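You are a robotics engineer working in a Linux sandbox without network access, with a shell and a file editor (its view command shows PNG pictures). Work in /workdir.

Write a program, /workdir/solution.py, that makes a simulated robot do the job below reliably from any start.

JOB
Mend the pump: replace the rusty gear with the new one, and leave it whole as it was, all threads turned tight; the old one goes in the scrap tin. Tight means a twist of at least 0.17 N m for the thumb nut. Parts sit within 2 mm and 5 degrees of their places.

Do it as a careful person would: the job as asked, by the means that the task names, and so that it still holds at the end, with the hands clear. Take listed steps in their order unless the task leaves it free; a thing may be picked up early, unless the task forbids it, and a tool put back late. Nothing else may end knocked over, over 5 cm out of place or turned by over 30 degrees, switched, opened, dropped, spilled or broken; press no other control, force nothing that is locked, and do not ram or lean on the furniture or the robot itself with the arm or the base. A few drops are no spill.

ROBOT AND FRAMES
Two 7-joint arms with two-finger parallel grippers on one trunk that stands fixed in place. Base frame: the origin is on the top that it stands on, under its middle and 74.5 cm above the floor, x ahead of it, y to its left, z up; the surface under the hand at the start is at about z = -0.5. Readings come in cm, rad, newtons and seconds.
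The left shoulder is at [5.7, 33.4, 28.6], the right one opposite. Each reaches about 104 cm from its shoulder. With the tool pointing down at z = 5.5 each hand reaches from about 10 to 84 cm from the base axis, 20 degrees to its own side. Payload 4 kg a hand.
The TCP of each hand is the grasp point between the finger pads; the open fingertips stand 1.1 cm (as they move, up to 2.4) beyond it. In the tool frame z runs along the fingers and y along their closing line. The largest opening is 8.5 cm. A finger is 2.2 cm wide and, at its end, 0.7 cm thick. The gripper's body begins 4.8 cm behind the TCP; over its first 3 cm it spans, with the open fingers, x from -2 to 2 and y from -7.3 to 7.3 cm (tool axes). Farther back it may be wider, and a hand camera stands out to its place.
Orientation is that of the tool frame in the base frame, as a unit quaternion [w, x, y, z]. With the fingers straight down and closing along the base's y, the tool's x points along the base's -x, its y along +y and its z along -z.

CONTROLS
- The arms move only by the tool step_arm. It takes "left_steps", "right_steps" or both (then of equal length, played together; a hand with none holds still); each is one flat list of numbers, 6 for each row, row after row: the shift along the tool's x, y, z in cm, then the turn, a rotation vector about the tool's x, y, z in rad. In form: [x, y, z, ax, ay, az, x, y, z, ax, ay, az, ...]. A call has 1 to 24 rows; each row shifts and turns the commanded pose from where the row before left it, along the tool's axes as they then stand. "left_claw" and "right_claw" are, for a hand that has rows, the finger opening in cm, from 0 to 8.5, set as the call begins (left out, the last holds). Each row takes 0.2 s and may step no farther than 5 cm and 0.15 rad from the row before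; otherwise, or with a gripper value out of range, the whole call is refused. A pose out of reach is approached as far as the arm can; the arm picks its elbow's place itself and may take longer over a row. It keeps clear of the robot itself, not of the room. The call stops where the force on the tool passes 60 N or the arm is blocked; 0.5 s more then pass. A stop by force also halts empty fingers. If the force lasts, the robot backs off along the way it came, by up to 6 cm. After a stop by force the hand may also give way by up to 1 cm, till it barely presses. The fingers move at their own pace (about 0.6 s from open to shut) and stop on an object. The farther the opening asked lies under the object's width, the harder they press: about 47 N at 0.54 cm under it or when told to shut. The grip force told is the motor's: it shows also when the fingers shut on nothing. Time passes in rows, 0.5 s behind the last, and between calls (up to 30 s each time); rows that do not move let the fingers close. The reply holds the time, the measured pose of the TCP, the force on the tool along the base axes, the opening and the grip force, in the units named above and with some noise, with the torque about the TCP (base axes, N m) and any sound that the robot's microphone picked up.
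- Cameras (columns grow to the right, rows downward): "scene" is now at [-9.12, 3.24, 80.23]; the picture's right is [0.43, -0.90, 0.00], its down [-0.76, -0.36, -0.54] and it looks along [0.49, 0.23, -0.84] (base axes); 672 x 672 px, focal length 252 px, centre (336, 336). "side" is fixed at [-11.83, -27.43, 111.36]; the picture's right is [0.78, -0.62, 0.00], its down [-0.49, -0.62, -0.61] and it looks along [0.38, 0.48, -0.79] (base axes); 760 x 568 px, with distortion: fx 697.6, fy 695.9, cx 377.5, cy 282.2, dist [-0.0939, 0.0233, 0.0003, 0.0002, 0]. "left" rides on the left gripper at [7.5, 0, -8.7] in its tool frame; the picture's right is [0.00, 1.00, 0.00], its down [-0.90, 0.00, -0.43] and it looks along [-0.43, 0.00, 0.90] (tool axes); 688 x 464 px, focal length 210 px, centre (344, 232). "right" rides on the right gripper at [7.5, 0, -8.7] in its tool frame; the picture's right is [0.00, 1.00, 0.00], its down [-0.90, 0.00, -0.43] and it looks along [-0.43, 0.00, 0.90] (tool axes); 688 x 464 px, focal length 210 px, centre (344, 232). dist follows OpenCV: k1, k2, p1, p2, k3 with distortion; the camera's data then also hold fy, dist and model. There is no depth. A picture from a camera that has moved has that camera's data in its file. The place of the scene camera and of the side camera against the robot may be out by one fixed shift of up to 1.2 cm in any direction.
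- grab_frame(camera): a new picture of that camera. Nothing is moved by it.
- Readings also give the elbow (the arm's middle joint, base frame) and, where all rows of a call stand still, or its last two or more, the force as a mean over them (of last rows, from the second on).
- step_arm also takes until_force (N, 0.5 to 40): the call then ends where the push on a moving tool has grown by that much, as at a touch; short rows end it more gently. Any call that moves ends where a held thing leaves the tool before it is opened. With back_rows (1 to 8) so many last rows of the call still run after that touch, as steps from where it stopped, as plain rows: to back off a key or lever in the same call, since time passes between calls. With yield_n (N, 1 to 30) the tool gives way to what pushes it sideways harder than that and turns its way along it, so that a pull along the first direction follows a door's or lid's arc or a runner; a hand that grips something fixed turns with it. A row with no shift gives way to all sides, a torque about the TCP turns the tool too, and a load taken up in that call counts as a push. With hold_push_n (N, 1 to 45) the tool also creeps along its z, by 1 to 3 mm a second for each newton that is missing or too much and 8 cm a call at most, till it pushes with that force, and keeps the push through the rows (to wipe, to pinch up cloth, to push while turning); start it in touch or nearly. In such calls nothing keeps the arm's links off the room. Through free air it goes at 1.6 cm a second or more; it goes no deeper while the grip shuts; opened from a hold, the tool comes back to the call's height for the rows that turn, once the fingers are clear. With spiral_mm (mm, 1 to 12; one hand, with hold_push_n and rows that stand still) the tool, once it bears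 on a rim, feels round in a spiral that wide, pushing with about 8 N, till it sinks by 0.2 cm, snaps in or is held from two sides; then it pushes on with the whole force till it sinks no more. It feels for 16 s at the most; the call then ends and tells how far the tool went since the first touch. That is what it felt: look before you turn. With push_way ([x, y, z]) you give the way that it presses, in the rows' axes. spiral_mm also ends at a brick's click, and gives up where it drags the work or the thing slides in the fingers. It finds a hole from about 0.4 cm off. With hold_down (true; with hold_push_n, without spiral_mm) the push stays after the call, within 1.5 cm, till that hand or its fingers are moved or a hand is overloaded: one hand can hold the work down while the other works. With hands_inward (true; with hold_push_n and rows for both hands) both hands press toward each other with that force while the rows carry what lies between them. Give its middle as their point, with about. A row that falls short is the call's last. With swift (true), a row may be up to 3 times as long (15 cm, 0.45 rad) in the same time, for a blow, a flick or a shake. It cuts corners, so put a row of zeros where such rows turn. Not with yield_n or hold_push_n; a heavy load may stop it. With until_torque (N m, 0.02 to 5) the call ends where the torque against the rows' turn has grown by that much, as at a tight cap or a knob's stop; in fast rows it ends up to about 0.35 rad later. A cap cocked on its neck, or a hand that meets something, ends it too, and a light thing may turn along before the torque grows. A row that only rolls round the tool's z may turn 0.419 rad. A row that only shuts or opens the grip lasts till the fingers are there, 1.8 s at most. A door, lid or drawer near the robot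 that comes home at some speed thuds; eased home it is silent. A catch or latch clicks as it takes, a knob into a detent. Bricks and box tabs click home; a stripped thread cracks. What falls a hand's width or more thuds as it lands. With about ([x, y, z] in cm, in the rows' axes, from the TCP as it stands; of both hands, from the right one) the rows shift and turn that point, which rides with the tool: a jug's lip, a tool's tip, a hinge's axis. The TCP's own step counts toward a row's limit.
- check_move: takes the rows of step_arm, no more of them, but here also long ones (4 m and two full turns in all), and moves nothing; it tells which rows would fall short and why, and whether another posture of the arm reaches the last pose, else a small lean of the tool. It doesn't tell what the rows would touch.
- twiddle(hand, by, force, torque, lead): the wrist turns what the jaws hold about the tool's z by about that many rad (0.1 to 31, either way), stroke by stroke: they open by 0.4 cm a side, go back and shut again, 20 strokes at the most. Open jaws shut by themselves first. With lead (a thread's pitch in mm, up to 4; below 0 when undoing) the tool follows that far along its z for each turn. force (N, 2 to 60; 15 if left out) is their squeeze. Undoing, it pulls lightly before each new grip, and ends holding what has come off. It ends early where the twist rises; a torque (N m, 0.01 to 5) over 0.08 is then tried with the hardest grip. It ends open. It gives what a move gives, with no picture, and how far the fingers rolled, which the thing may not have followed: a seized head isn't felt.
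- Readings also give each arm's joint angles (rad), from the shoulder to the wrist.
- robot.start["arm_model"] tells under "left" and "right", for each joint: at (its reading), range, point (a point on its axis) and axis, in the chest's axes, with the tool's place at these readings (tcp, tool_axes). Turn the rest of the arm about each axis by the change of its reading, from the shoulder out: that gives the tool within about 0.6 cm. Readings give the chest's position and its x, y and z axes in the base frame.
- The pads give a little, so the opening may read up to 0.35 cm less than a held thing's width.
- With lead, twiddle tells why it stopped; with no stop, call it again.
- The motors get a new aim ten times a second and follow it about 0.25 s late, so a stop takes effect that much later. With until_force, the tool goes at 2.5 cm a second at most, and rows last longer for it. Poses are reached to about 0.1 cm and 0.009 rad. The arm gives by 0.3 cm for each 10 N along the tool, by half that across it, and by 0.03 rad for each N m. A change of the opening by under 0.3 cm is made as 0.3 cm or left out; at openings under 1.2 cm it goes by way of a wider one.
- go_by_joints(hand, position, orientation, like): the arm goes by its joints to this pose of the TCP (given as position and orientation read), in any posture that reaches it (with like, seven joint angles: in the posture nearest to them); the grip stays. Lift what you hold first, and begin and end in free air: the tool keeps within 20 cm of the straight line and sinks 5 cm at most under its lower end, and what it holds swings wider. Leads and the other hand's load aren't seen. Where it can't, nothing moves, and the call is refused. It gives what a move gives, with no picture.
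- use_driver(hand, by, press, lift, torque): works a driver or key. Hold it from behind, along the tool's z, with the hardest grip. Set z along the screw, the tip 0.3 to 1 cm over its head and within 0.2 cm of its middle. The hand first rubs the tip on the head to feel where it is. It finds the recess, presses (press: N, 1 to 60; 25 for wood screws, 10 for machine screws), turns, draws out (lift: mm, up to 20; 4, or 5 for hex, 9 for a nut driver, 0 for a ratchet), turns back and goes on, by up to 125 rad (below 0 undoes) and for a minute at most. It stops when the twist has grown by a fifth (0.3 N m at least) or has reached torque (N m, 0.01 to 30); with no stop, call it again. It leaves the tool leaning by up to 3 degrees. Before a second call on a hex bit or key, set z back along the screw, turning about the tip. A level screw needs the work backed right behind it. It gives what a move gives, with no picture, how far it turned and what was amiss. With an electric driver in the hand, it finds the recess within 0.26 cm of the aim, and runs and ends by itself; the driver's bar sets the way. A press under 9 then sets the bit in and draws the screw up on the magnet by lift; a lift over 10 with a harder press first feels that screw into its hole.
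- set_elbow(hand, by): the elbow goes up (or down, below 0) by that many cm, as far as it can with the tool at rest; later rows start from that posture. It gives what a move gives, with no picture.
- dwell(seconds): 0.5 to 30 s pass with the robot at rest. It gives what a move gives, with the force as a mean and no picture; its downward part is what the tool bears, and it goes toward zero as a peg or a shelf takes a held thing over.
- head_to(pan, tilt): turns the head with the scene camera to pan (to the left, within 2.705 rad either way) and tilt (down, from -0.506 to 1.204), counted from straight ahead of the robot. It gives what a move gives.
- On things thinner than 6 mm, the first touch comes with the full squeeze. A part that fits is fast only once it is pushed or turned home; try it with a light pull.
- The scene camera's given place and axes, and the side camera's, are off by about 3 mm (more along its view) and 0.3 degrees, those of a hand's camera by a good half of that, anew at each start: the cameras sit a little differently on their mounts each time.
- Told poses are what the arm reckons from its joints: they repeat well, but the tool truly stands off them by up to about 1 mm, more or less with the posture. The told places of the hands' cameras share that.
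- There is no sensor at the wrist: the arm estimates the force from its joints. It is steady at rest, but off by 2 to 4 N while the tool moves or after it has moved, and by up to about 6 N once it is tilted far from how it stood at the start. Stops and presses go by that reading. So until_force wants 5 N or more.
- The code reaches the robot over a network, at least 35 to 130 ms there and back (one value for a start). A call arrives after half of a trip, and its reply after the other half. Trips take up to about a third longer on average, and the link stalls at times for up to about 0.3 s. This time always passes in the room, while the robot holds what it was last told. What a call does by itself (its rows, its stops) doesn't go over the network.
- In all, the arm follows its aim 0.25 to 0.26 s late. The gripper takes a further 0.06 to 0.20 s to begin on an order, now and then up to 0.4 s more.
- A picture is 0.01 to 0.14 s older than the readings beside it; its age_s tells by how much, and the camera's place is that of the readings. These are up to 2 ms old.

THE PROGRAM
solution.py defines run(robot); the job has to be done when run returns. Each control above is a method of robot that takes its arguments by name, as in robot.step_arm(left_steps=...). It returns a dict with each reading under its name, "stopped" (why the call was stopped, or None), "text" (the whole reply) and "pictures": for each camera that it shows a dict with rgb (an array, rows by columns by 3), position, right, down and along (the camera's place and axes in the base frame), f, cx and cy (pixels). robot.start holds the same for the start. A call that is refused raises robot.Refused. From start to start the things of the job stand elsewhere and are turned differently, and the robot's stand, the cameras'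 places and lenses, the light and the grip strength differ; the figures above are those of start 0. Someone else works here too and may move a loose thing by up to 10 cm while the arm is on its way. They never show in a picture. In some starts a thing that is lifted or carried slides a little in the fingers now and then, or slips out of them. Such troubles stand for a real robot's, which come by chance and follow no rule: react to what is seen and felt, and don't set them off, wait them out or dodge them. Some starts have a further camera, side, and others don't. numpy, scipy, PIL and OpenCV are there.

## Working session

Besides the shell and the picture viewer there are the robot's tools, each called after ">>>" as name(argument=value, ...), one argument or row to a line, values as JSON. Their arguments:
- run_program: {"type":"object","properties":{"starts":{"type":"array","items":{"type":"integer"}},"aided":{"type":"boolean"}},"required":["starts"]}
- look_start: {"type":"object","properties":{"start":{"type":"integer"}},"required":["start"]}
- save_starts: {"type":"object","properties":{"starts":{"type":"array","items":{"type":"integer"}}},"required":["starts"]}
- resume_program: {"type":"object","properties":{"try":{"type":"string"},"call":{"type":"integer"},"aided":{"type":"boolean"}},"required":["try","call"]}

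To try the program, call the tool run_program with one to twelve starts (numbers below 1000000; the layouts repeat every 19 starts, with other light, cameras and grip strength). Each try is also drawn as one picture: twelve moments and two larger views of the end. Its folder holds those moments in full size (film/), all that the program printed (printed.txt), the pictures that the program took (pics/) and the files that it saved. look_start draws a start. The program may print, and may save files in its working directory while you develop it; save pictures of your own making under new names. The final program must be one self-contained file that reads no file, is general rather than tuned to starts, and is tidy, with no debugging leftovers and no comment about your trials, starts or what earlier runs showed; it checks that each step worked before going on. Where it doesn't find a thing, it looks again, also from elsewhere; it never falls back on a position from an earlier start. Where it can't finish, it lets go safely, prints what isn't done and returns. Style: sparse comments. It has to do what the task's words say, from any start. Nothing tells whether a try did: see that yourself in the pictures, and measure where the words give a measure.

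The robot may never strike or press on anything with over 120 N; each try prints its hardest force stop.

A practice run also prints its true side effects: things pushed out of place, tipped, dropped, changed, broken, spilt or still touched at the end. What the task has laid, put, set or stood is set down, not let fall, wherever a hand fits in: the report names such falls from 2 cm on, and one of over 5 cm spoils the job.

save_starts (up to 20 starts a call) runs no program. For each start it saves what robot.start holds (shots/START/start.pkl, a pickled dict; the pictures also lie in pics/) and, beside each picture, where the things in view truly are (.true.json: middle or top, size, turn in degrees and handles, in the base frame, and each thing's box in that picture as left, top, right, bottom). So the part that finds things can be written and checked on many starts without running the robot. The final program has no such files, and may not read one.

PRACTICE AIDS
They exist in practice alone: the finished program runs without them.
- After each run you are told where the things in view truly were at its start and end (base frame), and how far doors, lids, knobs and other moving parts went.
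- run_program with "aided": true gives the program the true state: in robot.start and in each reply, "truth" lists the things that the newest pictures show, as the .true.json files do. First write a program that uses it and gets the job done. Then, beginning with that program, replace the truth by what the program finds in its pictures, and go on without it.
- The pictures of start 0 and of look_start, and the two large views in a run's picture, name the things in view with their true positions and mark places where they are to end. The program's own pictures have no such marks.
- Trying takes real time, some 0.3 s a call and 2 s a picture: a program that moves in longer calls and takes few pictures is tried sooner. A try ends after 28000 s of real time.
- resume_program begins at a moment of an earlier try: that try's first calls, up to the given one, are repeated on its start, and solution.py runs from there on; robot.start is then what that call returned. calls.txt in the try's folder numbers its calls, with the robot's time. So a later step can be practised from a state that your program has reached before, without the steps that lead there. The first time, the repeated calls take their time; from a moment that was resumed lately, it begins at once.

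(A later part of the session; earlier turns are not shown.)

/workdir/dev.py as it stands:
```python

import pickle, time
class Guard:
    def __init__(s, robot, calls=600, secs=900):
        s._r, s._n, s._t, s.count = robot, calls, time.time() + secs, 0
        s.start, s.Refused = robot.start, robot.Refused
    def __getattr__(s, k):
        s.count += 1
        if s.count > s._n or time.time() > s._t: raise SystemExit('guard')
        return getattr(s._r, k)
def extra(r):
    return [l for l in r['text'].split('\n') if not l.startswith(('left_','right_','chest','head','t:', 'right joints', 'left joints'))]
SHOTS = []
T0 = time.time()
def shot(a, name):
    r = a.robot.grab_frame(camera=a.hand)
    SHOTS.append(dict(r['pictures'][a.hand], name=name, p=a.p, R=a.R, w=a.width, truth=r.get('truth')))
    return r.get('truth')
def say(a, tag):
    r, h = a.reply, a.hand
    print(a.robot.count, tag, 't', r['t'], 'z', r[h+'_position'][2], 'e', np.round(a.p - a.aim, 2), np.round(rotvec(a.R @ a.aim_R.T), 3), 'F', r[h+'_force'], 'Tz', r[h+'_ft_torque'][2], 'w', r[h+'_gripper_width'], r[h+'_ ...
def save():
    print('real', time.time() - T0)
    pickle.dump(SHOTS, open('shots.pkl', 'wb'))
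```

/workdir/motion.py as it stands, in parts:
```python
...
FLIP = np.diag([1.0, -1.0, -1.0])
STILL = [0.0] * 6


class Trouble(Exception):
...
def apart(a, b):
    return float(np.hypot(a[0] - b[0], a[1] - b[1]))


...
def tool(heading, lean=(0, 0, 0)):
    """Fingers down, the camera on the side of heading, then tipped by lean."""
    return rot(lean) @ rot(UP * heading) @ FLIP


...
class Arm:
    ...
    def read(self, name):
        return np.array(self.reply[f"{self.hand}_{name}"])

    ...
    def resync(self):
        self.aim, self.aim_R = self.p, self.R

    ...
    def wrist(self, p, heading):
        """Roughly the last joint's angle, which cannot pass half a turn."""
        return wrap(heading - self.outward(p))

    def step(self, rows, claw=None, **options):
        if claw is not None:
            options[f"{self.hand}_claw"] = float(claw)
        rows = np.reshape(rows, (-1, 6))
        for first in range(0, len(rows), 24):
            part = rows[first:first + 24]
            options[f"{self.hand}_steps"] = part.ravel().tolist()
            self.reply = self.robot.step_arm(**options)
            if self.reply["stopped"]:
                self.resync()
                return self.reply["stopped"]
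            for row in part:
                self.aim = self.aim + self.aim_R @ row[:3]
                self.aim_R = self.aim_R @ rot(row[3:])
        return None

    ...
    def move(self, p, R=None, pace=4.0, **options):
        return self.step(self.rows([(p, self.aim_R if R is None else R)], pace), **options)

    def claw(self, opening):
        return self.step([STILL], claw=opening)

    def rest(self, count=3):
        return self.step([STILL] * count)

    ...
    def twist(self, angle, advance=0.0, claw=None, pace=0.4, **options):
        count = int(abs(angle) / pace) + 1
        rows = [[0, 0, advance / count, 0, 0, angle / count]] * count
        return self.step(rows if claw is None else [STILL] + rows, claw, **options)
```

>>> run_program(
  starts=[13,5,9],
  aided=true,
)

```text
start 13: the program ran to its end; ended at 975 s after 605 calls; force stops 0; side effects: none; picture: runs/007_start13/film.png
truly, at the start (base frame, cm): drive gear middle [26.0, 26.8, 4.5], turned -85.0 degrees; new gear middle [29.4, 4.6, 3.2], turned 17.0 degrees; pump cover middle [26.1, 25.0, 5.2], turned -85.0 degrees; thumb nut middle [23.1, 29.3, 6.2], turned -150.0 degrees; thumb nut middle [28.3, 29.8, 6.3], turned -137.0 degrees; thumb nut middle [24.0, 20.3, 6.3], turned 129.0 degrees; thumb nut middle [29.1, 20.8, 6.2], turned -20.0 degrees; rusty gear middle [26.3, 23.3, 3.7], turned -70.0 degrees; pump scrap top [25.5, 48.6, 1.3], turned -85.0 degrees; leaflet middle [52.0, 27.4, 12.6], turned -85.0 degrees; pump body middle [26.1, 25.0, 3.6], turned -85.0 degrees; pump board middle [26.6, 25.1, 0.7], turned -85.0 degrees; scrap tin middle [25.5, 48.6, 2.4], turned -85.0 degrees
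truly, at the end (base frame, cm): drive gear middle [25.9, 26.7, 4.5], turned -85.0 degrees; new gear middle [26.2, 23.1, 3.7], turned 20.0 degrees; pump cover middle [26.0, 24.9, 5.2], turned -85.0 degrees; thumb nut middle [33.4, 18.7, 2.0], turned -143.0 degrees; thumb nut middle [35.8, 17.8, 2.1], turned -6.0 degrees; thumb nut middle [23.9, 20.3, 6.8], turned -64.0 degrees; thumb nut middle [34.2, 11.7, 2.1], turned 74.0 degrees; rusty gear middle [25.9, 50.5, 3.5], turned -87.0 degrees; pump scrap top [25.5, 48.6, 1.3], turned -85.0 degrees; pump body middle [26.1, 25.0, 3.6], turned -85.0 degrees; pump board middle [26.6, 25.1, 0.7], turned -85.0 degrees; leaflet middle [52.0, 27.4, 12.6], turned -85.0 degrees; scrap tin middle [25.5, 48.6, 2.4], turned -85.0 degrees
approached as far as the arm can: row 1 (row 1: joint 7 at its end (1 is at the shoulder); short by 0.0 cm and 0.14 rad)']
577 do t 942.6 z 3.28 e [ 1.74 -6.05 -5.11] [ 0.008  0.052 -1.962] F [1.0, -1.8, 1.3] Tz 0.05 w 0.0 37.5 j7 -3.06 ['right hand out of reach, approached as far as the arm can: row 2 (row 2: joint 7 at its end (1 is at the shoulder); short by 0.0 cm and 0.401 rad)']
579 back t 944.8 z 3.28 e [ 1.67 -5.84 -5.22] [ 0.029  0.045 -1.275] F [0.4, 3.2, 0.2] Tz -0.01 w 3.34 0.2 j7 -3.061 ['right hand out of reach, approached as far as the arm can: row 1 (row 1: joint 7 at its end (1 is at the shoulder); short by 0.0 cm and 0.14 rad)']
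580 do t 946.3 z 3.29 e [ 1.82 -5.98 -5.1 ] [ 0.013  0.057 -1.958] F [-0.2, -0.9, 0.6] Tz 0.01 w 0.0 37.8 j7 -3.054 ['right hand out of reach, approached as far as the arm can: row 2 (row 2: joint 7 at its end (1 is at the shoulder); short by 0.0 cm and 0.401 rad)']
582 back t 948.3 z 3.29 e [ 1.73 -5.81 -5.21] [ 0.032  0.048 -1.273] F [0.0, 3.3, 1.4] Tz 0.13 w 3.34 0.1 j7 -3.054 ['right hand out of reach, approached as far as the arm can: row 1 (row 1: joint 7 at its end (1 is at the shoulder); short by 0.0 cm and 0.14 rad)']
583 do t 949.7 z 3.3 e [ 1.79 -5.98 -5.09] [ 0.005  0.061 -1.966] F [-0.6, -0.7, 1.1] Tz 0.09 w 0.0 37.4 j7 -3.061 ['right hand out of reach, approached as far as the arm can: row 2 (row 2: joint 7 at its end (1 is at the shoulder); short by 0.0 cm and 0.401 rad)']
584 rest t 951.4 z 3.3 e [ 1.8  -5.98 -5.09] [ 0.005  0.061 -1.966] F [-0.7, -0.7, 1.1] Tz 0.09 w 0.0 37.8 j7 -3.061 
     []
587 free t 954.3 z 3.31 e [ 1.68 -5.8  -5.08] [ 0.009  0.064 -1.964] F [-0.1, 3.3, 0.6] Tz 0.06 w 3.34 0.0 j7 -3.061 
588 back t 955.2 z 3.31 e [ 1.68 -5.8  -5.19] [ 0.027  0.052 -1.281] F [-0.1, 3.2, 0.4] Tz 0.06 w 3.34 0.1 j7 -3.061 ['right hand out of reach, approached as far as the arm can: row 1 (row 1: joint 7 at its end (1 is at the shoulder); short by 0.0 cm and 0.14 rad)']
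589 do t 956.6 z 3.27 e [ 1.76 -6.01 -5.12] [ 0.009  0.054 -1.962] F [0.0, -0.6, 1.4] Tz 0.18 w 0.0 37.9 j7 -3.061 ['right hand out of reach, approached as far as the arm can: row 2 (row 2: joint 7 at its end (1 is at the shoulder); short by 0.0 cm and 0.401 rad)']
590 rest t 958.2 z 3.27 e [ 1.76 -6.   -5.12] [ 0.009  0.054 -1.962] F [0.0, -0.6, 1.1] Tz 0.18 w 0.0 38.1 j7 -3.061 
     []
593 free t 961.2 z 3.28 e [ 1.67 -5.78 -5.11] [ 0.012  0.06  -1.96 ] F [0.6, 2.7, -0.5] Tz -0.05 w 3.34 0.1 j7 -3.061 
real 1517.6415150165558

start 5: the program crashed; ended at 499 s after 203 calls; force stops 0; side effects: pump cover is still touched; picture: runs/007_start5/film.png
truly, at the start (base frame, cm): drive gear middle [23.9, -8.5, 4.3], turned -82.0 degrees; new gear middle [23.8, -23.3, 3.0], turned -171.0 degrees; pump cover middle [24.1, -10.3, 5.0], turned -82.0 degrees; thumb nut middle [20.9, -6.2, 6.1], turned -98.0 degrees; thumb nut middle [26.1, -5.4, 6.0], turned -94.0 degrees; thumb nut middle [22.2, -15.1, 5.9], turned -82.0 degrees; thumb nut middle [27.3, -14.4, 5.9], turned -82.0 degrees; rusty gear middle [24.4, -12.0, 3.5], turned -67.0 degrees; pump scrap top [22.4, 13.2, 1.1], turned -82.0 degrees; leaflet middle [50.0, -6.0, 12.4], turned -83.0 degrees; scrap tin middle [22.4, 13.2, 2.2], turned -82.0 degrees; pump body middle [24.1, -10.3, 3.4], turned -82.0 degrees; pump board middle [24.6, -10.2, 0.5], turned -82.0 degrees
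truly, at the end (base frame, cm): drive gear middle [23.8, -8.5, 4.3], turned -82.0 degrees; new gear middle [23.8, -23.3, 3.0], turned -171.0 degrees; pump cover middle [24.0, -10.2, 9.6], turned -82.0 degrees; thumb nut middle [20.3, 2.3, 1.9], turned 43.0 degrees; thumb nut middle [31.9, -1.2, 1.9], turned 17.0 degrees; thumb nut middle [31.6, -21.4, 1.9], turned -14.0 degrees; thumb nut middle [31.1, 5.7, 1.9], turned -9.0 degrees; rusty gear middle [24.3, -12.1, 3.5], turned -67.0 degrees; pump scrap top [22.4, 13.2, 1.1], turned -82.0 degrees; pump body middle [24.1, -10.3, 3.4], turned -82.0 degrees; pump board middle [24.6, -10.2, 0.5], turned -82.0 degrees; leaflet middle [50.0, -6.0, 12.4], turned -83.0 degrees; scrap tin middle [22.4, 13.2, 2.2], turned -82.0 degrees
.1, 0.0] Tz -0.03 w 3.32 0.2 j7 2.855 
169 undo t 436.2 z 8.96 e [ 0.02 -0.03  0.1 ] [-0.     0.    -0.005] F [1.5, -0.5, -2.5] Tz 0.16 w 2.36 40.8 j7 -1.946 
172 back t 446.8 z 9.08 e [-0.02 -0.04  0.22] [-0.003 -0.001 -0.006] F [1.1, 0.2, 0.0] Tz 0.1 w 3.36 0.0 j7 2.876 
173 undo t 452.9 z 9.12 e [ 0.02 -0.05  0.15] [-0.001 -0.001 -0.005] F [1.5, 0.4, 0.2] Tz 0.2 w 2.36 40.8 j7 -1.967 
176 back t 462.8 z 9.21 e [ 0.07 -0.05  0.24] [-0.007 -0.001 -0.009] F [0.5, 0.2, 0.7] Tz 0.14 w 3.28 0.0 j7 2.871 
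177 undo t 468.7 z 9.33 e [-0.03 -0.04  0.25] [ 0.002 -0.004 -0.005] F [0.4, -0.1, 0.6] Tz 0.2 w 2.4 40.6 j7 -1.953 
178 pull t 470.1 z 9.57 e [ 0.02 -0.03  0.19] [ 0.002 -0.007 -0.008] F [1.0, -0.5, -0.1] Tz 0.12 w 2.4 40.7 j7 -1.951 
179 lift t 471.7 z 12.27 e [-0.02 -0.02  0.17] [ 0.002 -0.007 -0.008] F [1.8, 0.8, -0.6] Tz 0.11 w 2.4 41.1 j7 -1.974 
     [([20.3, 2.3, 1.9], 43.0, 0), ([31.9, -1.2, 1.9], 17.0, 0), ([31.6, -21.4, 1.9], -14.0, 0), ([27.3, -14.4, 9.7], 3.0, 1)]
181 carry t 473.5 z 12.28 e [0.12 0.03 0.18] [-0.001 -0.001 -0.007] F [1.2, 0.0, 0.3] Tz 0.12 w 2.36 41.3 j7 -1.318 
183 set t 476.9 z 4.53 e [0. 0. 0.] [0. 0. 0.] F [0.0, 0.8, 1.6] Tz 0.16 w 2.36 40.7 j7 -1.203 ["stopped in row 6 (left hand): the force on the tool changed by as much as was asked; the commanded pose now lies on the row's line, as far along as the tool got"]
     [([20.3, 2.3, 1.9], 43.0, 0), ([31.9, -1.2, 1.9], 17.0, 0), ([31.6, -21.4, 1.9], -14.0, 0), ([31.1, 5.7, 1.9], -9.0, 0)]
199 down t 495.8 z 7.42 e [-0.01 -0.12  0.07] [-0.006 -0.    -0.002] F [0.9, -0.1, 1.8] Tz 0.25 w 3.64 0.0 j7 0.579 
200 grip t 496.9 z 7.42 e [-0.02 -0.12  0.07] [-0.006 -0.    -0.002] F [1.1, -0.7, 1.9] Tz 0.21 w 2.4 40.7 j7 0.579 
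202 lift t 499.3 z 11.97 e [-0.02 -0.05  0.07] [-0.006 -0.    -0.004] F [1.6, -0.4, -0.9] Tz -0.08 w 2.4 40.6 j7 0.555 
     [([24.0, -10.2, 9.6], -82.0, 0)]
real 772.663788318634
Traceback (most recent call last):
  File "solution.py", line 171, in run
    try: job(Guard(robot, 700, 3300))
         ~~~^^^^^^^^^^^^^^^^^^^^^^^^^
  File "solution.py", line 243, in job
    qc = spot(F['c'], 6.8)
  File "solution.py", line 214, in spot
    p = min(c, key=lambda p: apart(p, src)); taken.append((p, r)); return p
ValueError: min() iterable argument is empty

start 9: the program ran to its end; ended at 1059 s after 627 calls; force stops 0; side effects: none; picture: runs/007_start9/film.png
truly, at the start (base frame, cm): drive gear middle [45.1, 4.2, 4.6], turned -167.0 degrees; new gear middle [34.8, -1.1, 3.4], turned 23.0 degrees; pump cover middle [43.4, 3.7, 5.4], turned -167.0 degrees; thumb nut middle [47.2, 7.3, 6.4], turned -66.0 degrees; thumb nut middle [48.4, 2.3, 6.4], turned -176.0 degrees; thumb nut middle [38.4, 5.2, 6.2], turned -167.0 degrees; thumb nut middle [39.6, 0.2, 6.4], turned -118.0 degrees; rusty gear middle [41.6, 3.3, 3.9], turned -152.0 degrees; pump scrap top [66.6, 7.7, 1.4], turned -167.0 degrees; leaflet middle [47.2, -22.2, 12.8], turned -167.0 degrees; pump body middle [43.4, 3.7, 3.8], turned -167.0 degrees; pump board middle [43.5, 3.2, 0.9], turned -167.0 degrees; scrap tin middle [66.6, 7.7, 2.5], turned -167.0 degrees
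truly, at the end (base frame, cm): drive gear middle [45.1, 4.2, 4.6], turned -166.0 degrees; new gear middle [41.6, 3.4, 3.9], turned 27.0 degrees; pump cover middle [43.4, 3.9, 5.4], turned -167.0 degrees; thumb nut middle [50.4, 13.7, 2.2], turned 46.0 degrees; thumb nut middle [53.2, -3.1, 2.2], turned -74.0 degrees; thumb nut middle [38.4, 5.3, 7.0], turned 173.0 degrees; thumb nut middle [32.7, -7.8, 2.2], turned -26.0 degrees; rusty gear middle [66.7, 7.8, 3.8], turned -8.0 degrees; pump scrap top [66.6, 7.7, 1.4], turned -167.0 degrees; pump body middle [43.3, 3.8, 3.8], turned -167.0 degrees; pump board middle [43.5, 3.3, 0.9], turned -167.0 degrees; leaflet middle [47.2, -22.2, 12.8], turned -167.0 degrees
 the shoulder); short by 0.1 cm and 0.122 rad)']
599 do t 1025.5 z 10.24 e [-13.62   6.88   0.58] [ 0.211 -0.101 -2.75 ] F [0.4, -2.3, -1.2] Tz -0.07 w 0.0 34.5 j7 3.061 ['left hand out of reach, approached as far as the arm can: row 2 (row 2: joint 6, 7 at its end (1 is at the shoulder); short by 0.1 cm and 0.401 rad)']
601 back t 1027.6 z 10.24 e [-13.71   6.89   0.58] [ 0.151 -0.145 -2.078] F [0.5, -2.2, -1.3] Tz -0.15 w 3.28 0.1 j7 3.058 ['left hand out of reach, approached as far as the arm can: row 1 (row 1: joint 6, 7 at its end (1 is at the shoulder); short by 0.1 cm and 0.122 rad)']
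602 do t 1029.1 z 10.28 e [-13.82   6.84   0.73] [ 0.224 -0.103 -2.766] F [0.4, -2.3, -1.1] Tz -0.18 w 0.0 34.5 j7 3.063 ['left hand out of reach, approached as far as the arm can: row 2 (row 2: joint 6, 7 at its end (1 is at the shoulder); short by 0.1 cm and 0.401 rad)']
604 back t 1031.2 z 10.23 e [-13.93   6.92   0.68] [ 0.151 -0.147 -2.086] F [0.4, -1.8, -0.7] Tz -0.06 w 3.28 0.0 j7 3.056 ['left hand out of reach, approached as far as the arm can: row 1 (row 1: joint 6, 7 at its end (1 is at the shoulder); short by 0.1 cm and 0.122 rad)']
605 do t 1032.7 z 10.23 e [-13.93   6.92   0.79] [ 0.224 -0.103 -2.775] F [1.0, -1.8, -0.4] Tz -0.05 w 0.0 34.3 j7 3.065 ['left hand out of reach, approached as far as the arm can: row 2 (row 2: joint 6, 7 at its end (1 is at the shoulder); short by 0.1 cm and 0.401 rad)']
606 rest t 1034.3 z 10.23 e [-13.92   6.92   0.79] [ 0.224 -0.103 -2.775] F [1.0, -1.9, -0.4] Tz -0.05 w 0.0 34.3 j7 3.065 
     []
609 free t 1037.4 z 10.23 e [-13.92   6.92   0.79] [ 0.224 -0.103 -2.775] F [0.9, -1.8, -0.4] Tz -0.06 w 3.28 0.0 j7 3.065 
610 back t 1038.2 z 10.23 e [-14.07   7.     0.79] [ 0.16  -0.152 -2.104] F [0.9, -1.3, 0.5] Tz -0.13 w 3.28 0.1 j7 3.06 ['left hand out of reach, approached as far as the arm can: row 1 (row 1: joint 6, 7 at its end (1 is at the shoulder); short by 0.1 cm and 0.122 rad)']
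611 do t 1039.7 z 10.24 e [-14.19   6.99   0.91] [ 0.234 -0.105 -2.792] F [0.4, -1.4, 0.2] Tz -0.1 w 0.0 34.4 j7 3.063 ['left hand out of reach, approached as far as the arm can: row 2 (row 2: joint 6, 7 at its end (1 is at the shoulder); short by 0.1 cm and 0.401 rad)']
612 rest t 1041.4 z 10.24 e [-14.18   6.99   0.91] [ 0.234 -0.105 -2.792] F [0.5, -1.3, 0.2] Tz -0.11 w 0.0 34.1 j7 3.063 
     []
615 free t 1044.4 z 10.24 e [-14.18   6.99   0.91] [ 0.234 -0.105 -2.792] F [0.4, -1.4, 0.1] Tz -0.1 w 3.28 0.1 j7 3.063 
real 1503.71053814888
```

```bash
cd /workdir; ls runs
```

```text
002_start0
003_start0
004_start0
005_start0
006_start13
006_start5
006_start9
007_start13
007_start5
007_start9
```

```bash
cd /workdir && sh='s/stopped in row/stop/; s/the force on the tool changed by as much as was asked.*/FORCE/; s/hand out of reach, approached as far as the arm can//; s/(1 is at the shoulder)//g; s/  */ /g'; grep -v -e ' undo ' -e ' back ' runs/007_start9/printed.txt | awk '/ grip /{f=1} f' | sed "$sh" | head -48 | cut -c1-250
```

```text
215 grip t 533.3 z 7.69 e [-0.04 0.03 0.04] [-0.004 -0.004 0.004] F [0.8, -1.3, 0.2] Tz -0.01 w 2.42 42.3 j7 -0.126 
217 lift t 535.9 z 12.29 e [-0.02 0.04 0.09] [-0.001 -0.006 0.004] F [-0.1, -0.9, -2.7] Tz -0.01 w 2.42 42.7 j7 -0.178 
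 [([43.4, 3.9, 10.0], -167.0, 0)]
221 set t 540.5 z 4.48 e [0. 0. 0.] [0. 0. 0.] F [1.6, -0.6, 1.3] Tz 0.02 w 2.42 42.9 j7 -0.084 ["stop 5 (left hand): FORCE
240 down t 567.4 z 6.87 e [-0.04 0.06 -0.03] [0.004 0. 0.002] F [0.3, -0.3, -0.7] Tz -0.08 w 2.42 0.0 j7 2.44 
241 grip t 568.6 z 6.9 e [-0.03 -0.02 0. ] [ 0.002 0. -0.001] F [0.1, -2.8, -0.9] Tz -0.07 w 1.21 43.0 j7 2.44 
243 lift t 572.2 z 13.85 e [-0. 0.06 0.05] [-0. -0. -0.001] F [0.6, -1.3, -1.7] Tz 0.01 w 1.21 42.2 j7 2.409 
 [([41.7, 3.5, 10.9], -152.0, 0)]
245 tin t 576.7 z 13.96 e [ 0.04 0. -0.04] [-0.002 0.003 0. ] F [0.4, -1.6, -1.8] Tz -0.14 w 1.21 42.7 j7 0.318 
248 set t 581.0 z 6.82 e [0. 0. 0.] [0. 0. 0.] F [0.2, -1.5, 0.2] Tz -0.04 w 1.21 42.9 j7 0.363 ["stop 12 (left hand): FORCE
 [([66.7, 7.7, 3.8], -8.0, 0)]
 [([45.1, 4.3, 4.6], -167.0, 0)]
 [([34.8, -1.1, 3.4], 23.0, 0)]
277 down t 617.6 z 6.39 e [ 0.03 0.05 -0.01] [-0.002 -0.006 0.003] F [-0.1, -0.4, -0.1] Tz 0.11 w 2.61 0.0 j7 -0.229 
278 grip t 618.8 z 6.42 e [0.02 0.04 0.02] [-0.002 -0.006 0.003] F [-0.2, -0.3, 0.2] Tz 0.1 w 1.21 42.8 j7 -0.229 
283 over t 623.5 z 10.0 e [ 0.03 -0.03 0. ] [ 0.001 -0.006 -0.002] F [-0.5, -1.0, -1.7] Tz 0.09 w 1.21 42.8 j7 -0.211 
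 [([41.6, 3.4, 7.0], 27.0, 0)]
285 insert t 627.3 z 6.91 e [0. 0. 0.] [0. 0. 0.] F [0.1, -0.4, -0.8] Tz -0.14 w 1.21 42.4 j7 -0.169 ["stop 14 (left hand): FORCE
 [([41.7, 3.4, 3.9], 27.0, 0)]
 [([45.1, 4.2, 4.6], -166.0, 0)]
 [([24.3, 6.6, 2.2], -167.0, 0)]
313 grip t 664.0 z 4.47 e [-0.04 -0.03 0.02] [-0. 0. 0.004] F [-1.0, -0.1, 0.4] Tz 0.05 w 2.42 42.7 j7 -0.19 
 [([43.4, 3.9, 9.9], -167.0, 0)]
319 insert t 673.1 z 7.66 e [0. 0. 0.] [0. 0. 0.] F [0.4, -1.4, -2.0] Tz 0.04 w 2.42 43.3 j7 -0.206 ["stop 20 (left hand): FORCE
 [([43.4, 3.9, 5.4], -167.0, 0)]
{'name': 'thumb nut', 'centre': [33.6, 10.8, 2.2], 'size': [2.4, 2.4, 2.4], 'yaw': -102.0, 'tilt': 0, 'foot_top_z': [1.0, 3.4]}
342 grip t 699.7 z 4.58 e [-0. -0. -0.02] [-0.002 0.002 -0.002] F [-0.6, -0.7, -0.5] Tz -0.01 w 2.38 42.2 j7 2.707 
 [([50.4, 13.7, 2.2], 46.0, 0), ([53.2, -3.1, 2.2], -74.0, 0), ([38.5, 5.3, 8.1], -103.0, 1), ([32.7, -7.8, 2.2], -26.0, 0)]
348 on t 706.6 z 9.35 e [0. 0. 0.] [0. 0. 0.] F [-0.7, -1.5, 0.5] Tz 0.01 w 2.38 43.0 j7 2.71 ["stop 9 (left hand): FORCE
349 do t 710.9 z 9.33 e [0.02 0.01 0.09] [ 1.000e-03 -2.000e-03 -2.153e+00] F [0.3, -3.8, -1.2] Tz 0.0 w 2.38 42.4 j7 3.063 ['left : row 5 (row 5: joint 6, 7 at its end ; short by 0.1 cm and 0.122 rad)']
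350 rest t 712.5 z 9.33 e [0.02 0.02 0.09] [ 1.000e-03 -2.000e-03 -2.154e+00] F [0.3, -3.7, -1.3] Tz -0.02 w 2.38 42.4 j7 3.063 
 [([38.4, 5.3, 7.0], 173.0, 0)]
354 do t 716.0 z 9.36 e [-0.09 -0.01 0.23] [ 1.000e-03 -5.000e-03 -2.161e+00] F [6.3, -4.0, -0.5] Tz -0.12 w 2.38 42.7 j7 3.063 ['left : row 2 (row 2: joint 6, 7 at its end ; short by 0.1 cm and 0.401 rad)']
355 rest t 717.7 z 9.36 e [-0.09 -0.01 0.23] [ 1.000e-03 -7.000e-03 -2.161e+00] F [6.4, -4.0, -0.3] Tz -0.12 w 2.38 42.3 j7 3.063 
 [([38.4, 5.3, 7.0], 173.0, 0)]
359 do t 721.6 z 9.36 e [-0.09 -0.01 0.34] [ 1.000e-03 -7.000e-03 -2.164e+00] F [0.1, -1.7, -0.3] Tz -0.1 w 2.38 42.6 j7 3.065 ['left : row 2 (row 2: joint 6, 7 at its end ; short by 0.0 cm and 0.401 rad)']
362 do t 725.0 z 9.36 e [-0.09 -0.01 0.45] [ 1.000e-03 -7.000e-03 -2.164e+00] F [0.1, -1.6, -0.3] Tz -0.09 w 2.38 42.6 j7 3.065 ['left : row 2 (row 2: joint 6, 7 at its end ; short by 0.0 cm and 0.401 rad)']
365 do t 728.4 z 9.36 e [-0.09 -0.01 0.57] [ 1.000e-03 -7.000e-03 -2.164e+00] F [0.1, -1.6, -0.3] Tz -0.09 w 2.38 42.8 j7 3.065 ['left : row 2 (row 2: joint 6, 7 at its end ; short by 0.0 cm and 0.401 rad)']
368 do t 731.5 z 9.36 e [-0.09 -0.01 0.68] [ 1.000e-03 -7.000e-03 -2.164e+00] F [0.1, -1.7, -0.3] Tz -0.09 w 2.38 43.0 j7 3.065 ['left : row 2 (row 2: joint 6, 7 at its end ; short by 0.0 cm and 0.401 rad)']
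371 do t 735.0 z 9.36 e [-0.09 -0.01 0.79] [ 1.000e-03 -7.000e-03 -2.164e+00] F [0.1, -1.6, -0.4] Tz -0.1 w 2.38 43.3 j7 3.065 ['left : row 2 (row 2: joint 6, 7 at its end ; short by 0.0 cm and 0.401 rad)']
374 do t 738.4 z 9.35 e [-0.09 -0.01 0.86] [ 1.000e-03 -7.000e-03 -2.164e+00] F [0.1, -1.8, -0.4] Tz -0.09 w 2.38 43.0 j7 3.065 ['left : row 2 (row 2: joint 6, 7 at its end ; short by 0.0 cm and 0.401 rad)']
375 rest t 740.1 z 9.35 e [-0.09 -0.01 0.86] [ 1.000e-03 -7.000e-03 -2.164e+00] F [0.0, -1.8, -0.4] Tz -0.09 w 2.38 42.7 j7 3.065 
 [([38.4, 5.3, 7.0], 173.0, 0)]
378 free t 743.0 z 9.35 e [-0.08 -0.01 0.86] [ 1.000e-03 -7.000e-03 -2.164e+00] F [0.1, -1.7, -0.5] Tz -0.1 w 3.24 0.1 j7 3.065 
380 do t 745.2 z 9.35 e [-0.09 -0.01 0.86] [ 1.000e-03 -7.000e-03 -2.164e+00] F [0.0, -1.7, -0.2] Tz -0.1 w 2.38 43.1 j7 3.065 ['left : row 2 (row 2: joint 6, 7 at its end ; short by 0.0 cm and 0.401 rad)']
381 rest t 746.9 z 9.35 e [-0.09 -0.01 0.86] [ 1.000e-03 -7.000e-03 -2.164e+00] F [0.1, -1.7, -0.4] Tz -0.1 w 2.38 42.7 j7 3.065 
 [([38.4, 5.3, 7.0], 173.0, 0)]
384 free t 749.8 z 9.35 e [-0.09 -0.02 0.86] [ 1.000e-03 -7.000e-03 -2.164e+00] F [0.3, -1.6, -0.5] Tz -0.1 w 3.24 0.1 j7 3.065 
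```

```bash
cd /workdir && sh='s/stopped in row/stop/; s/the force on the tool changed by as much as was asked.*/FORCE/; s/hand out of reach, approached as far as the arm can//; s/(1 is at the shoulder)//g; s/  */ /g'; grep -n -e 'would' -e 'reach' runs/007_start13/printed.txt | head -7 | sed "$sh" | cut -c1-260; grep -A2 ' tin ' runs/007_start13/printed.txt | sed "$sh"| cut -c1-260;  awk '/ on /{f=1} f' runs/007_start13/printed.txt | sed "$sh" | head -16 | cut -c1-250
```

```text
3:every row is in reach
20:every row is in reach
37:every row is in reach
56:every row is in reach
105:330 do t 650.0 z 9.26 e [ 0.05 -0.04 0.09] [-0.005 0.004 -1.672] F [2.2, -5.8, -0.3] Tz 0.15 w 2.39 46.8 j7 -3.058 ["right : row 4 (row 4: the arm would meet the robot's body; short by 0.0 cm and 0.209 rad)"]
108:334 back t 653.6 z 9.27 e [-0.02 0.06 0.1 ] [-0. 0.006 -0.982] F [1.0, -1.9, 1.4] Tz 0.1 w 3.27 0.1 j7 -3.061 ["right : row 1 (row 1: the arm would meet the robot's body; short by 0.0 cm and 0.14 rad)"]
109:335 do t 655.0 z 9.28 e [ 0.04 -0.02 0.22] [-0.006 0.003 -1.668] F [1.8, -4.6, 1.7] Tz 0.04 w 2.39 47.0 j7 -3.063 ["right : row 2 (row 2: the arm would meet the robot's body; short by 0.0 cm and 0.401 rad)"]
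222 tin t 510.6 z 13.83 e [-0.14 0.04 -0.07] [-0.005 -0.001 0.009] F [1.6, -0.3, -1.4] Tz 0.18 w 1.22 46.9 j7 -0.476 
225 set t 515.5 z 6.08 e [0. 0. 0.] [0. 0. 0.] F [1.8, -0.5, 1.6] Tz 0.26 w 1.22 47.2 j7 -0.59 ["stop 16 (right hand): FORCE
 [([25.8, 50.5, 3.5], -87.0, 31)]
46 set t 106.0 z 4.63 e [0. 0. 0.] [0. 0. 0.] F [0.0, -1.3, 0.6] Tz 0.04 w 2.36 46.6 j7 1.52 ["stop 7 (right hand): FORCE
 [([23.1, 29.3, 6.2], -150.0, 0), ([28.3, 29.7, 6.3], -137.0, 0), ([18.9, 14.4, 2.1], -88.0, 0), ([29.1, 20.8, 6.2], -20.0, 0)]
every row is in reach
62 down t 126.1 z 8.66 e [ 0.01 0.07 -0.04] [ 0.003 0. -0.001] F [0.8, -1.7, 0.6] Tz 0.08 w 3.31 0.0 j7 -2.84 
63 undo t 132.7 z 8.89 e [0.04 0.09 0.08] [-0. -0. 0.002] F [0.5, -1.5, 1.3] Tz -0.19 w 2.39 47.0 j7 2.424 
66 back t 143.0 z 8.91 e [0.03 0.07 0.1 ] [ 0.003 -0.003 -0.002] F [0.6, -0.7, 0.1] Tz 0.04 w 3.27 0.0 j7 -2.861 
67 undo t 149.4 z 8.98 e [0. 0.06 0.06] [-0. -0. 0.005] F [1.0, -1.6, 0.3] Tz -0.13 w 2.39 46.5 j7 2.423 
70 back t 159.8 z 9.04 e [-0.01 0.09 0.12] [0.004 0.001 0.001] F [0.1, -1.2, 0.2] Tz -0.13 w 3.27 0.1 j7 -2.873 
71 undo t 166.3 z 9.17 e [0.02 0.08 0.14] [ 0.001 -0.002 -0.002] F [0.7, -0.2, 1.4] Tz -0.03 w 2.36 46.9 j7 2.407 
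74 back t 176.4 z 9.17 e [0. 0.08 0.14] [ 0.003 -0.006 -0.006] F [0.4, -0.7, 0.9] Tz -0.08 w 3.34 0.1 j7 -2.896 
75 undo t 182.8 z 9.27 e [0.03 0.08 0.12] [ 0.001 -0.002 0.001] F [-0.2, -0.3, 0.4] Tz -0.05 w 2.36 46.1 j7 2.402 
78 back t 193.0 z 9.31 e [-0.03 0.13 0.16] [ 0.003 0. -0.002] F [1.3, -2.2, 1.0] Tz -0.05 w 3.34 0.2 j7 -2.904 
79 undo t 199.8 z 9.43 e [0. 0.08 0.17] [ 0.004 -0. 0.001] F [0.5, -0.6, 0.9] Tz -0.22 w 2.39 46.9 j7 2.393 
80 pull t 201.2 z 9.69 e [0.01 0.07 0.13] [ 0.007 -0.001 -0.002] F [0.4, -1.3, 0.1] Tz -0.1 w 2.39 47.2 j7 2.393 
81 lift t 202.9 z 12.5 e [-0.05 0.1 0.2 ] [ 0.007 -0.001 -0.002] F [1.0, -1.2, 0.1] Tz -0.19 w 2.39 46.3 j7 2.414 
 [([23.1, 29.3, 6.2], -150.0, 0), ([28.2, 29.8, 9.9], 28.0, 0), ([18.9, 14.4, 2.1], -88.0, 0), ([29.1, 20.8, 6.2], -20.0, 0)]
```

```bash
cd /workdir && cp exp.py exp_full.py && sed -n '346,350p' runs/007_start9/calls.txt && python3 - <<'E'
s=open('motion.py').read()
s=s.replace('''            if self.reply["stopped"]:
                self.resync()
                return self.reply["stopped"]
''','''            stop = self.reply["stopped"] or ("out of reach" in self.reply["text"] and SHORT)
            if stop:
                self.resync()
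                return stop
''').replace('STILL = [0.0] * 6\n','STILL = [0.0] * 6\nSHORT = "out of reach"\n')
open('motion.py','w').write(s)
E
cat > exp.py <<'E'

def run(robot):
    try: job(Guard(robot, 200, 900))
    finally: save()

def job(robot):
    a = Arm(robot, 'left', robot.start)
    zb = 1.0; S = 2.8
    p = a.p
    def at(p, z): return np.r_[p[:2], zb + z]
    def show(): print('    ', [(t['centre'], t['yaw'], t['tilt']) for t in shot(a, 'screw') if t['name'] == 'thumb nut' and apart(t['centre'], p) < 1])
    z = p[2] - zb
    a.claw(3.3); a.move(at(p, z), tool(a.heading)); a.twist(a.wrist(p, a.heading) - S); say(a, 'back')
    for i in range(10):
        stop = a.twist(2 * S, 0.111, claw=0, until_torque=0.2); say(a, 'do')
        if i in (0, 1):
            a.step([[0, 0, -0.25, 0, 0, 0]] + [STILL] * 3); say(a, 'pull'); a.step([[0, 0, 0.25, 0, 0, 0]])
        if i in (0, 1) or stop or i > 5:
            a.rest(5); say(a, 'rest'); show()
        if stop and i > 5: break
        z = max(7.6, z - 0.111)
        a.twist(a.wrist(p, a.heading) - S, a.p[2] - zb - z, claw=3.3); say(a, 'back')
    a.claw(3.3); a.rest(5); say(a, 'free')
    a.move(at(p, 7.6), tool(a.heading)); a.twist(a.wrist(p, a.heading) - 1.5); a.twist(0.2); a.rest(5); say(a, 'free'); show()
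    a.claw(0); a.rest(5); say(a, 'held')
    for i in range(10):
        a.step([[0, 0, 0, 0, 0, 0.08]] + [STILL] * 5); say(a, 'tight')
        if i % 3 == 0: show()
    a.claw(3.3); a.rest(5); say(a, 'free'); show()
    for k in range(2):
        a.step([STILL] + [[0, 0, 0, 0, 0, 0.04]] * 5 + [STILL] * 5, claw=0); say(a, 'slip')
        a.claw(3.3); a.rest(5); say(a, 'free')
    show()
    a.reply = robot.twiddle(hand='left', by=1.0, torque=0.25, lead=1.25); say(a, 'tw'); show()
E
cat motion.py dev.py exp.py > solution.py; python3 -c "import solution"
```

```text
346 704.0 s step_arm
347 704.1 s grab_frame
348 706.6 s step_arm
349 710.9 s step_arm
350 712.5 s step_arm
```

>>> resume_program(
  try="runs/007_start9",
  call=348,
  aided=true,
)

```text
start 9: the program ran to its end; ended at 861 s after 67 calls; force stops 0; side effects: none; picture: runs/008_start9/film.png
truly, at the start (base frame, cm): drive gear middle [45.1, 4.2, 4.6], turned -167.0 degrees; new gear middle [34.8, -1.1, 3.4], turned 23.0 degrees; pump cover middle [43.4, 3.7, 5.4], turned -167.0 degrees; thumb nut middle [47.2, 7.3, 6.4], turned -66.0 degrees; thumb nut middle [48.4, 2.3, 6.4], turned -176.0 degrees; thumb nut middle [38.4, 5.2, 6.2], turned -167.0 degrees; thumb nut middle [39.6, 0.2, 6.4], turned -118.0 degrees; rusty gear middle [41.6, 3.3, 3.9], turned -152.0 degrees; pump scrap top [66.6, 7.7, 1.4], turned -167.0 degrees; leaflet middle [47.2, -22.2, 12.8], turned -167.0 degrees; pump body middle [43.4, 3.7, 3.8], turned -167.0 degrees; pump board middle [43.5, 3.2, 0.9], turned -167.0 degrees; scrap tin middle [66.6, 7.7, 2.5], turned -167.0 degrees
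truly, at the end (base frame, cm): drive gear middle [45.2, 4.2, 4.6], turned -166.0 degrees; new gear middle [41.7, 3.4, 3.9], turned 27.0 degrees; pump cover middle [43.4, 3.9, 5.4], turned -166.0 degrees; thumb nut middle [50.4, 13.7, 2.2], turned 46.0 degrees; thumb nut middle [53.2, -3.1, 2.2], turned -74.0 degrees; thumb nut middle [38.4, 5.2, 6.2], turned -118.0 degrees; thumb nut middle [32.8, -7.8, 2.2], turned -26.0 degrees; rusty gear middle [66.7, 7.7, 3.8], turned -8.0 degrees; pump scrap top [66.6, 7.7, 1.4], turned -167.0 degrees; pump body middle [43.4, 3.8, 3.8], turned -166.0 degrees; pump board middle [43.5, 3.3, 0.9], turned -167.0 degrees; leaflet middle [47.2, -22.2, 12.8], turned -167.0 degrees; scrap tin middle [66.6, 7.7, 2.5], turned -167.0 degrees
001 0.004] F [1.5, -1.1, -0.2] Tz 0.04 w 3.31 0.1 j7 -0.745 
     [([38.4, 5.3, 6.2], -108.0, 0)]
41 held t 815.1 z 8.64 e [-0.05 -0.02  0.04] [ 0.002 -0.001  0.006] F [2.2, -1.6, -0.3] Tz 0.04 w 2.38 42.5 j7 -0.747 
42 tight t 817.0 z 8.64 e [-0.05 -0.02  0.04] [ 0.001 -0.002  0.011] F [1.3, -1.4, 0.6] Tz 0.15 w 2.38 43.0 j7 -0.688 
     [([38.4, 5.3, 6.2], -112.0, 0)]
44 tight t 819.0 z 8.64 e [-0.06 -0.01  0.04] [ 0.    -0.002  0.01 ] F [-0.4, -0.5, -1.7] Tz 0.09 w 2.38 43.3 j7 -0.625 
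45 tight t 820.9 z 8.64 e [-0.01 -0.01  0.04] [ 0.    -0.002  0.013] F [0.4, -0.8, -0.9] Tz 0.21 w 2.42 43.0 j7 -0.562 
46 tight t 822.7 z 8.63 e [-0.03 -0.02  0.03] [ 0.003 -0.004  0.01 ] F [0.2, -0.8, -0.6] Tz 0.11 w 2.42 42.8 j7 -0.499 
     [([38.4, 5.3, 6.2], -119.0, 0)]
48 tight t 824.7 z 8.63 e [-0.05 -0.01  0.03] [ 0.002 -0.004  0.011] F [0.7, -0.6, 0.3] Tz -0.02 w 2.42 42.1 j7 -0.438 
49 tight t 826.6 z 8.63 e [-0.03 -0.    0.03] [ 0.002 -0.006  0.009] F [0.8, -0.2, -0.1] Tz -0.03 w 2.38 43.2 j7 -0.377 
50 tight t 828.4 z 8.63 e [-0.    0.01  0.03] [ 0.002 -0.008  0.011] F [2.2, -0.9, -0.5] Tz 0.0 w 2.38 42.9 j7 -0.314 
     [([38.4, 5.3, 6.2], -120.0, 0)]
52 tight t 830.4 z 8.63 e [-0.03  0.01  0.03] [ 0.002 -0.002  0.013] F [-0.9, -0.7, 1.3] Tz 0.08 w 2.42 42.7 j7 -0.253 
53 tight t 832.3 z 8.63 e [0.01 0.01 0.03] [ 0.006 -0.     0.013] F [0.1, 1.8, 0.8] Tz -0.01 w 2.42 43.0 j7 -0.194 
54 tight t 834.1 z 8.62 e [-0.04  0.02  0.02] [ 0.002 -0.004  0.011] F [-0.5, 1.6, 1.9] Tz 0.18 w 2.42 43.0 j7 -0.11 
     [([38.4, 5.3, 6.2], -120.0, 0)]
57 free t 837.0 z 8.61 e [-0.   -0.02  0.01] [ 0.002 -0.004  0.009] F [0.7, -0.5, 0.6] Tz -0.04 w 3.35 0.0 j7 -0.112 
     [([38.4, 5.3, 6.2], -120.0, 0)]
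59 slip t 840.4 z 8.6 e [-0.01  0.03 -0.  ] [ 0.    -0.008  0.012] F [2.9, 0.0, -0.7] Tz -0.06 w 2.38 43.2 j7 0.038 
61 free t 843.1 z 8.59 e [-0.02 -0.02 -0.01] [ 0.    -0.     0.002] F [0.3, -1.5, -1.4] Tz -0.1 w 3.28 0.1 j7 0.051 
62 slip t 846.4 z 8.59 e [-0.02  0.05 -0.01] [ 0.006 -0.002  0.008] F [0.9, 2.0, -0.1] Tz 0.04 w 2.42 42.5 j7 0.195 
64 free t 849.4 z 8.59 e [-0.04 -0.01 -0.01] [-0.005 -0.003  0.008] F [0.6, -1.2, -0.6] Tz -0.06 w 3.28 0.1 j7 0.202 
     [([38.4, 5.3, 6.2], -121.0, 0)]
66 tw t 860.8 z 8.62 e [ 0.02 -0.02  0.02] [-0.002 -0.006 -0.121] F [0.3, -1.0, -0.8] Tz -0.05 w 3.63 0.1 j7 0.293 ['fingers rolled: 0.035', 'strokes: 2', 'stopped: the twist at the wrist rose to the torque asked for']
     [([38.4, 5.2, 6.2], -118.0, 0)]
real 1344.4651908874512
```

```bash
cd /workdir; ls runs | tail -1; head -24 runs/008*/printed.txt | sed 's/  */ /g' | cut -c1-220
```

```text
008_start9
3 back t 713.8 z 9.4 e [0.06 0.01 0.02] [ 0.006 -0.001 0.005] F [0.7, -2.3, -0.4] Tz -0.04 w 3.28 0.0 j7 -1.71 
4 do t 719.7 z 9.23 e [ 0.04 0.05 -0.04] [-0. 0. 0.001] F [-2.6, 1.1, 0.5] Tz 0.02 w 2.42 43.2 j7 1.939 
5 pull t 721.9 z 9.25 e [ 0.04 0.03 -0.27] [-0. 0. 0.003] F [0.1, -0.3, -4.7] Tz 0.02 w 2.42 43.4 j7 1.939 
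7 rest t 724.4 z 9.24 e [ 0.03 -0. -0.03] [-0. 0. 0.001] F [-1.9, -0.1, -1.0] Tz 0.08 w 2.42 43.1 j7 1.941 
 [([38.4, 5.3, 6.9], -64.0, 0)]
9 back t 729.9 z 9.46 e [ 0.1 -0.08 0.16] [-0.002 -0.003 0.004] F [0.5, -1.2, -1.1] Tz -0.08 w 3.28 0.1 j7 -1.894 
10 do t 736.4 z 9.33 e [0.02 0.09 0.14] [-0. -0.002 -0.007] F [-3.3, -0.1, 0.6] Tz -0.08 w 2.42 42.7 j7 1.868 
11 pull t 737.8 z 9.33 e [ 0.02 0.08 -0.11] [ 0.002 -0. -0.001] F [-2.5, 0.3, 0.6] Tz -0.1 w 2.42 43.2 j7 1.862 
13 rest t 740.3 z 9.32 e [0.02 0.07 0.13] [ 0.004 -0.001 -0.001] F [-3.1, 1.4, 0.6] Tz -0.09 w 2.42 43.2 j7 1.862 
 [([38.4, 5.3, 6.8], -25.0, 0)]
15 back t 746.5 z 8.99 e [ 0.1 0.03 -0.03] [-0.002 0.001 0.004] F [0.6, -1.9, -0.6] Tz 0.08 w 3.28 0.0 j7 -1.918 
16 do t 752.0 z 8.89 e [ 0.07 0.06 -0.02] [-0. -0.002 -0.005] F [-2.6, 1.3, 2.8] Tz 0.04 w 2.38 42.4 j7 1.946 
17 back t 757.5 z 8.98 e [ 0.07 -0.01 -0.09] [-0.003 -0.001 -0.002] F [0.6, -1.2, -0.7] Tz -0.13 w 3.35 0.0 j7 -1.862 
18 do t 759.6 z 8.95 e [0. 0. 0.] [0. 0. 0.] F [0.2, -1.9, 0.2] Tz -0.06 w 2.38 42.3 j7 -1.384 ['stopped in row 4 (left hand): the torque grew by the amount asked; the commanded pose is now the measured one']
19 rest t 761.3 z 8.95 e [0. 0. 0.] [0. 0. 0.] F [0.4, -1.8, 0.1] Tz -0.08 w 2.38 43.0 j7 -1.384 
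 [([38.4, 5.3, 6.6], -38.0, 0)]
21 back t 763.2 z 8.96 e [-0.03 -0. 0.02] [-0.002 -0.002 0.008] F [-0.2, -1.0, -0.1] Tz 0.02 w 3.35 0.1 j7 -1.983 
22 do t 768.5 z 8.84 e [-0.01 0.07 0.01] [-0.002 -0.004 -0.005] F [-2.1, 0.1, 0.4] Tz -0.08 w 2.42 42.8 j7 1.862 
23 back t 773.7 z 8.87 e [-0.05 -0.08 0.06] [-0.005 -0.003 -0.002] F [-0.2, 0.0, -0.4] Tz -0.02 w 3.35 0.1 j7 -1.888 
24 do t 778.9 z 8.75 e [0.02 0.03 0.05] [-0.002 -0.008 -0.007] F [-0.8, 0.2, 1.1] Tz 0.07 w 2.42 43.2 j7 1.883 
25 back t 784.2 z 8.67 e [ 0.02 -0.04 0.01] [-0. -0.003 0.003] F [0.4, -1.4, 0.3] Tz -0.08 w 3.35 0.0 j7 -1.89 
26 do t 790.9 z 8.55 e [-0.01 0.04 -0. ] [-0.002 -0.006 -0.003] F [-1.2, 0.4, 0.1] Tz 0.03 w 2.38 43.3 j7 1.868 
27 rest t 792.5 z 8.55 e [-0.01 0.04 -0. ] [ 0. -0.004 -0.003] F [0.2, -0.3, 0.0] Tz 0.02 w 2.38 42.4 j7 1.868 
 [([38.4, 5.3, 6.3], 80.0, 0)]
```

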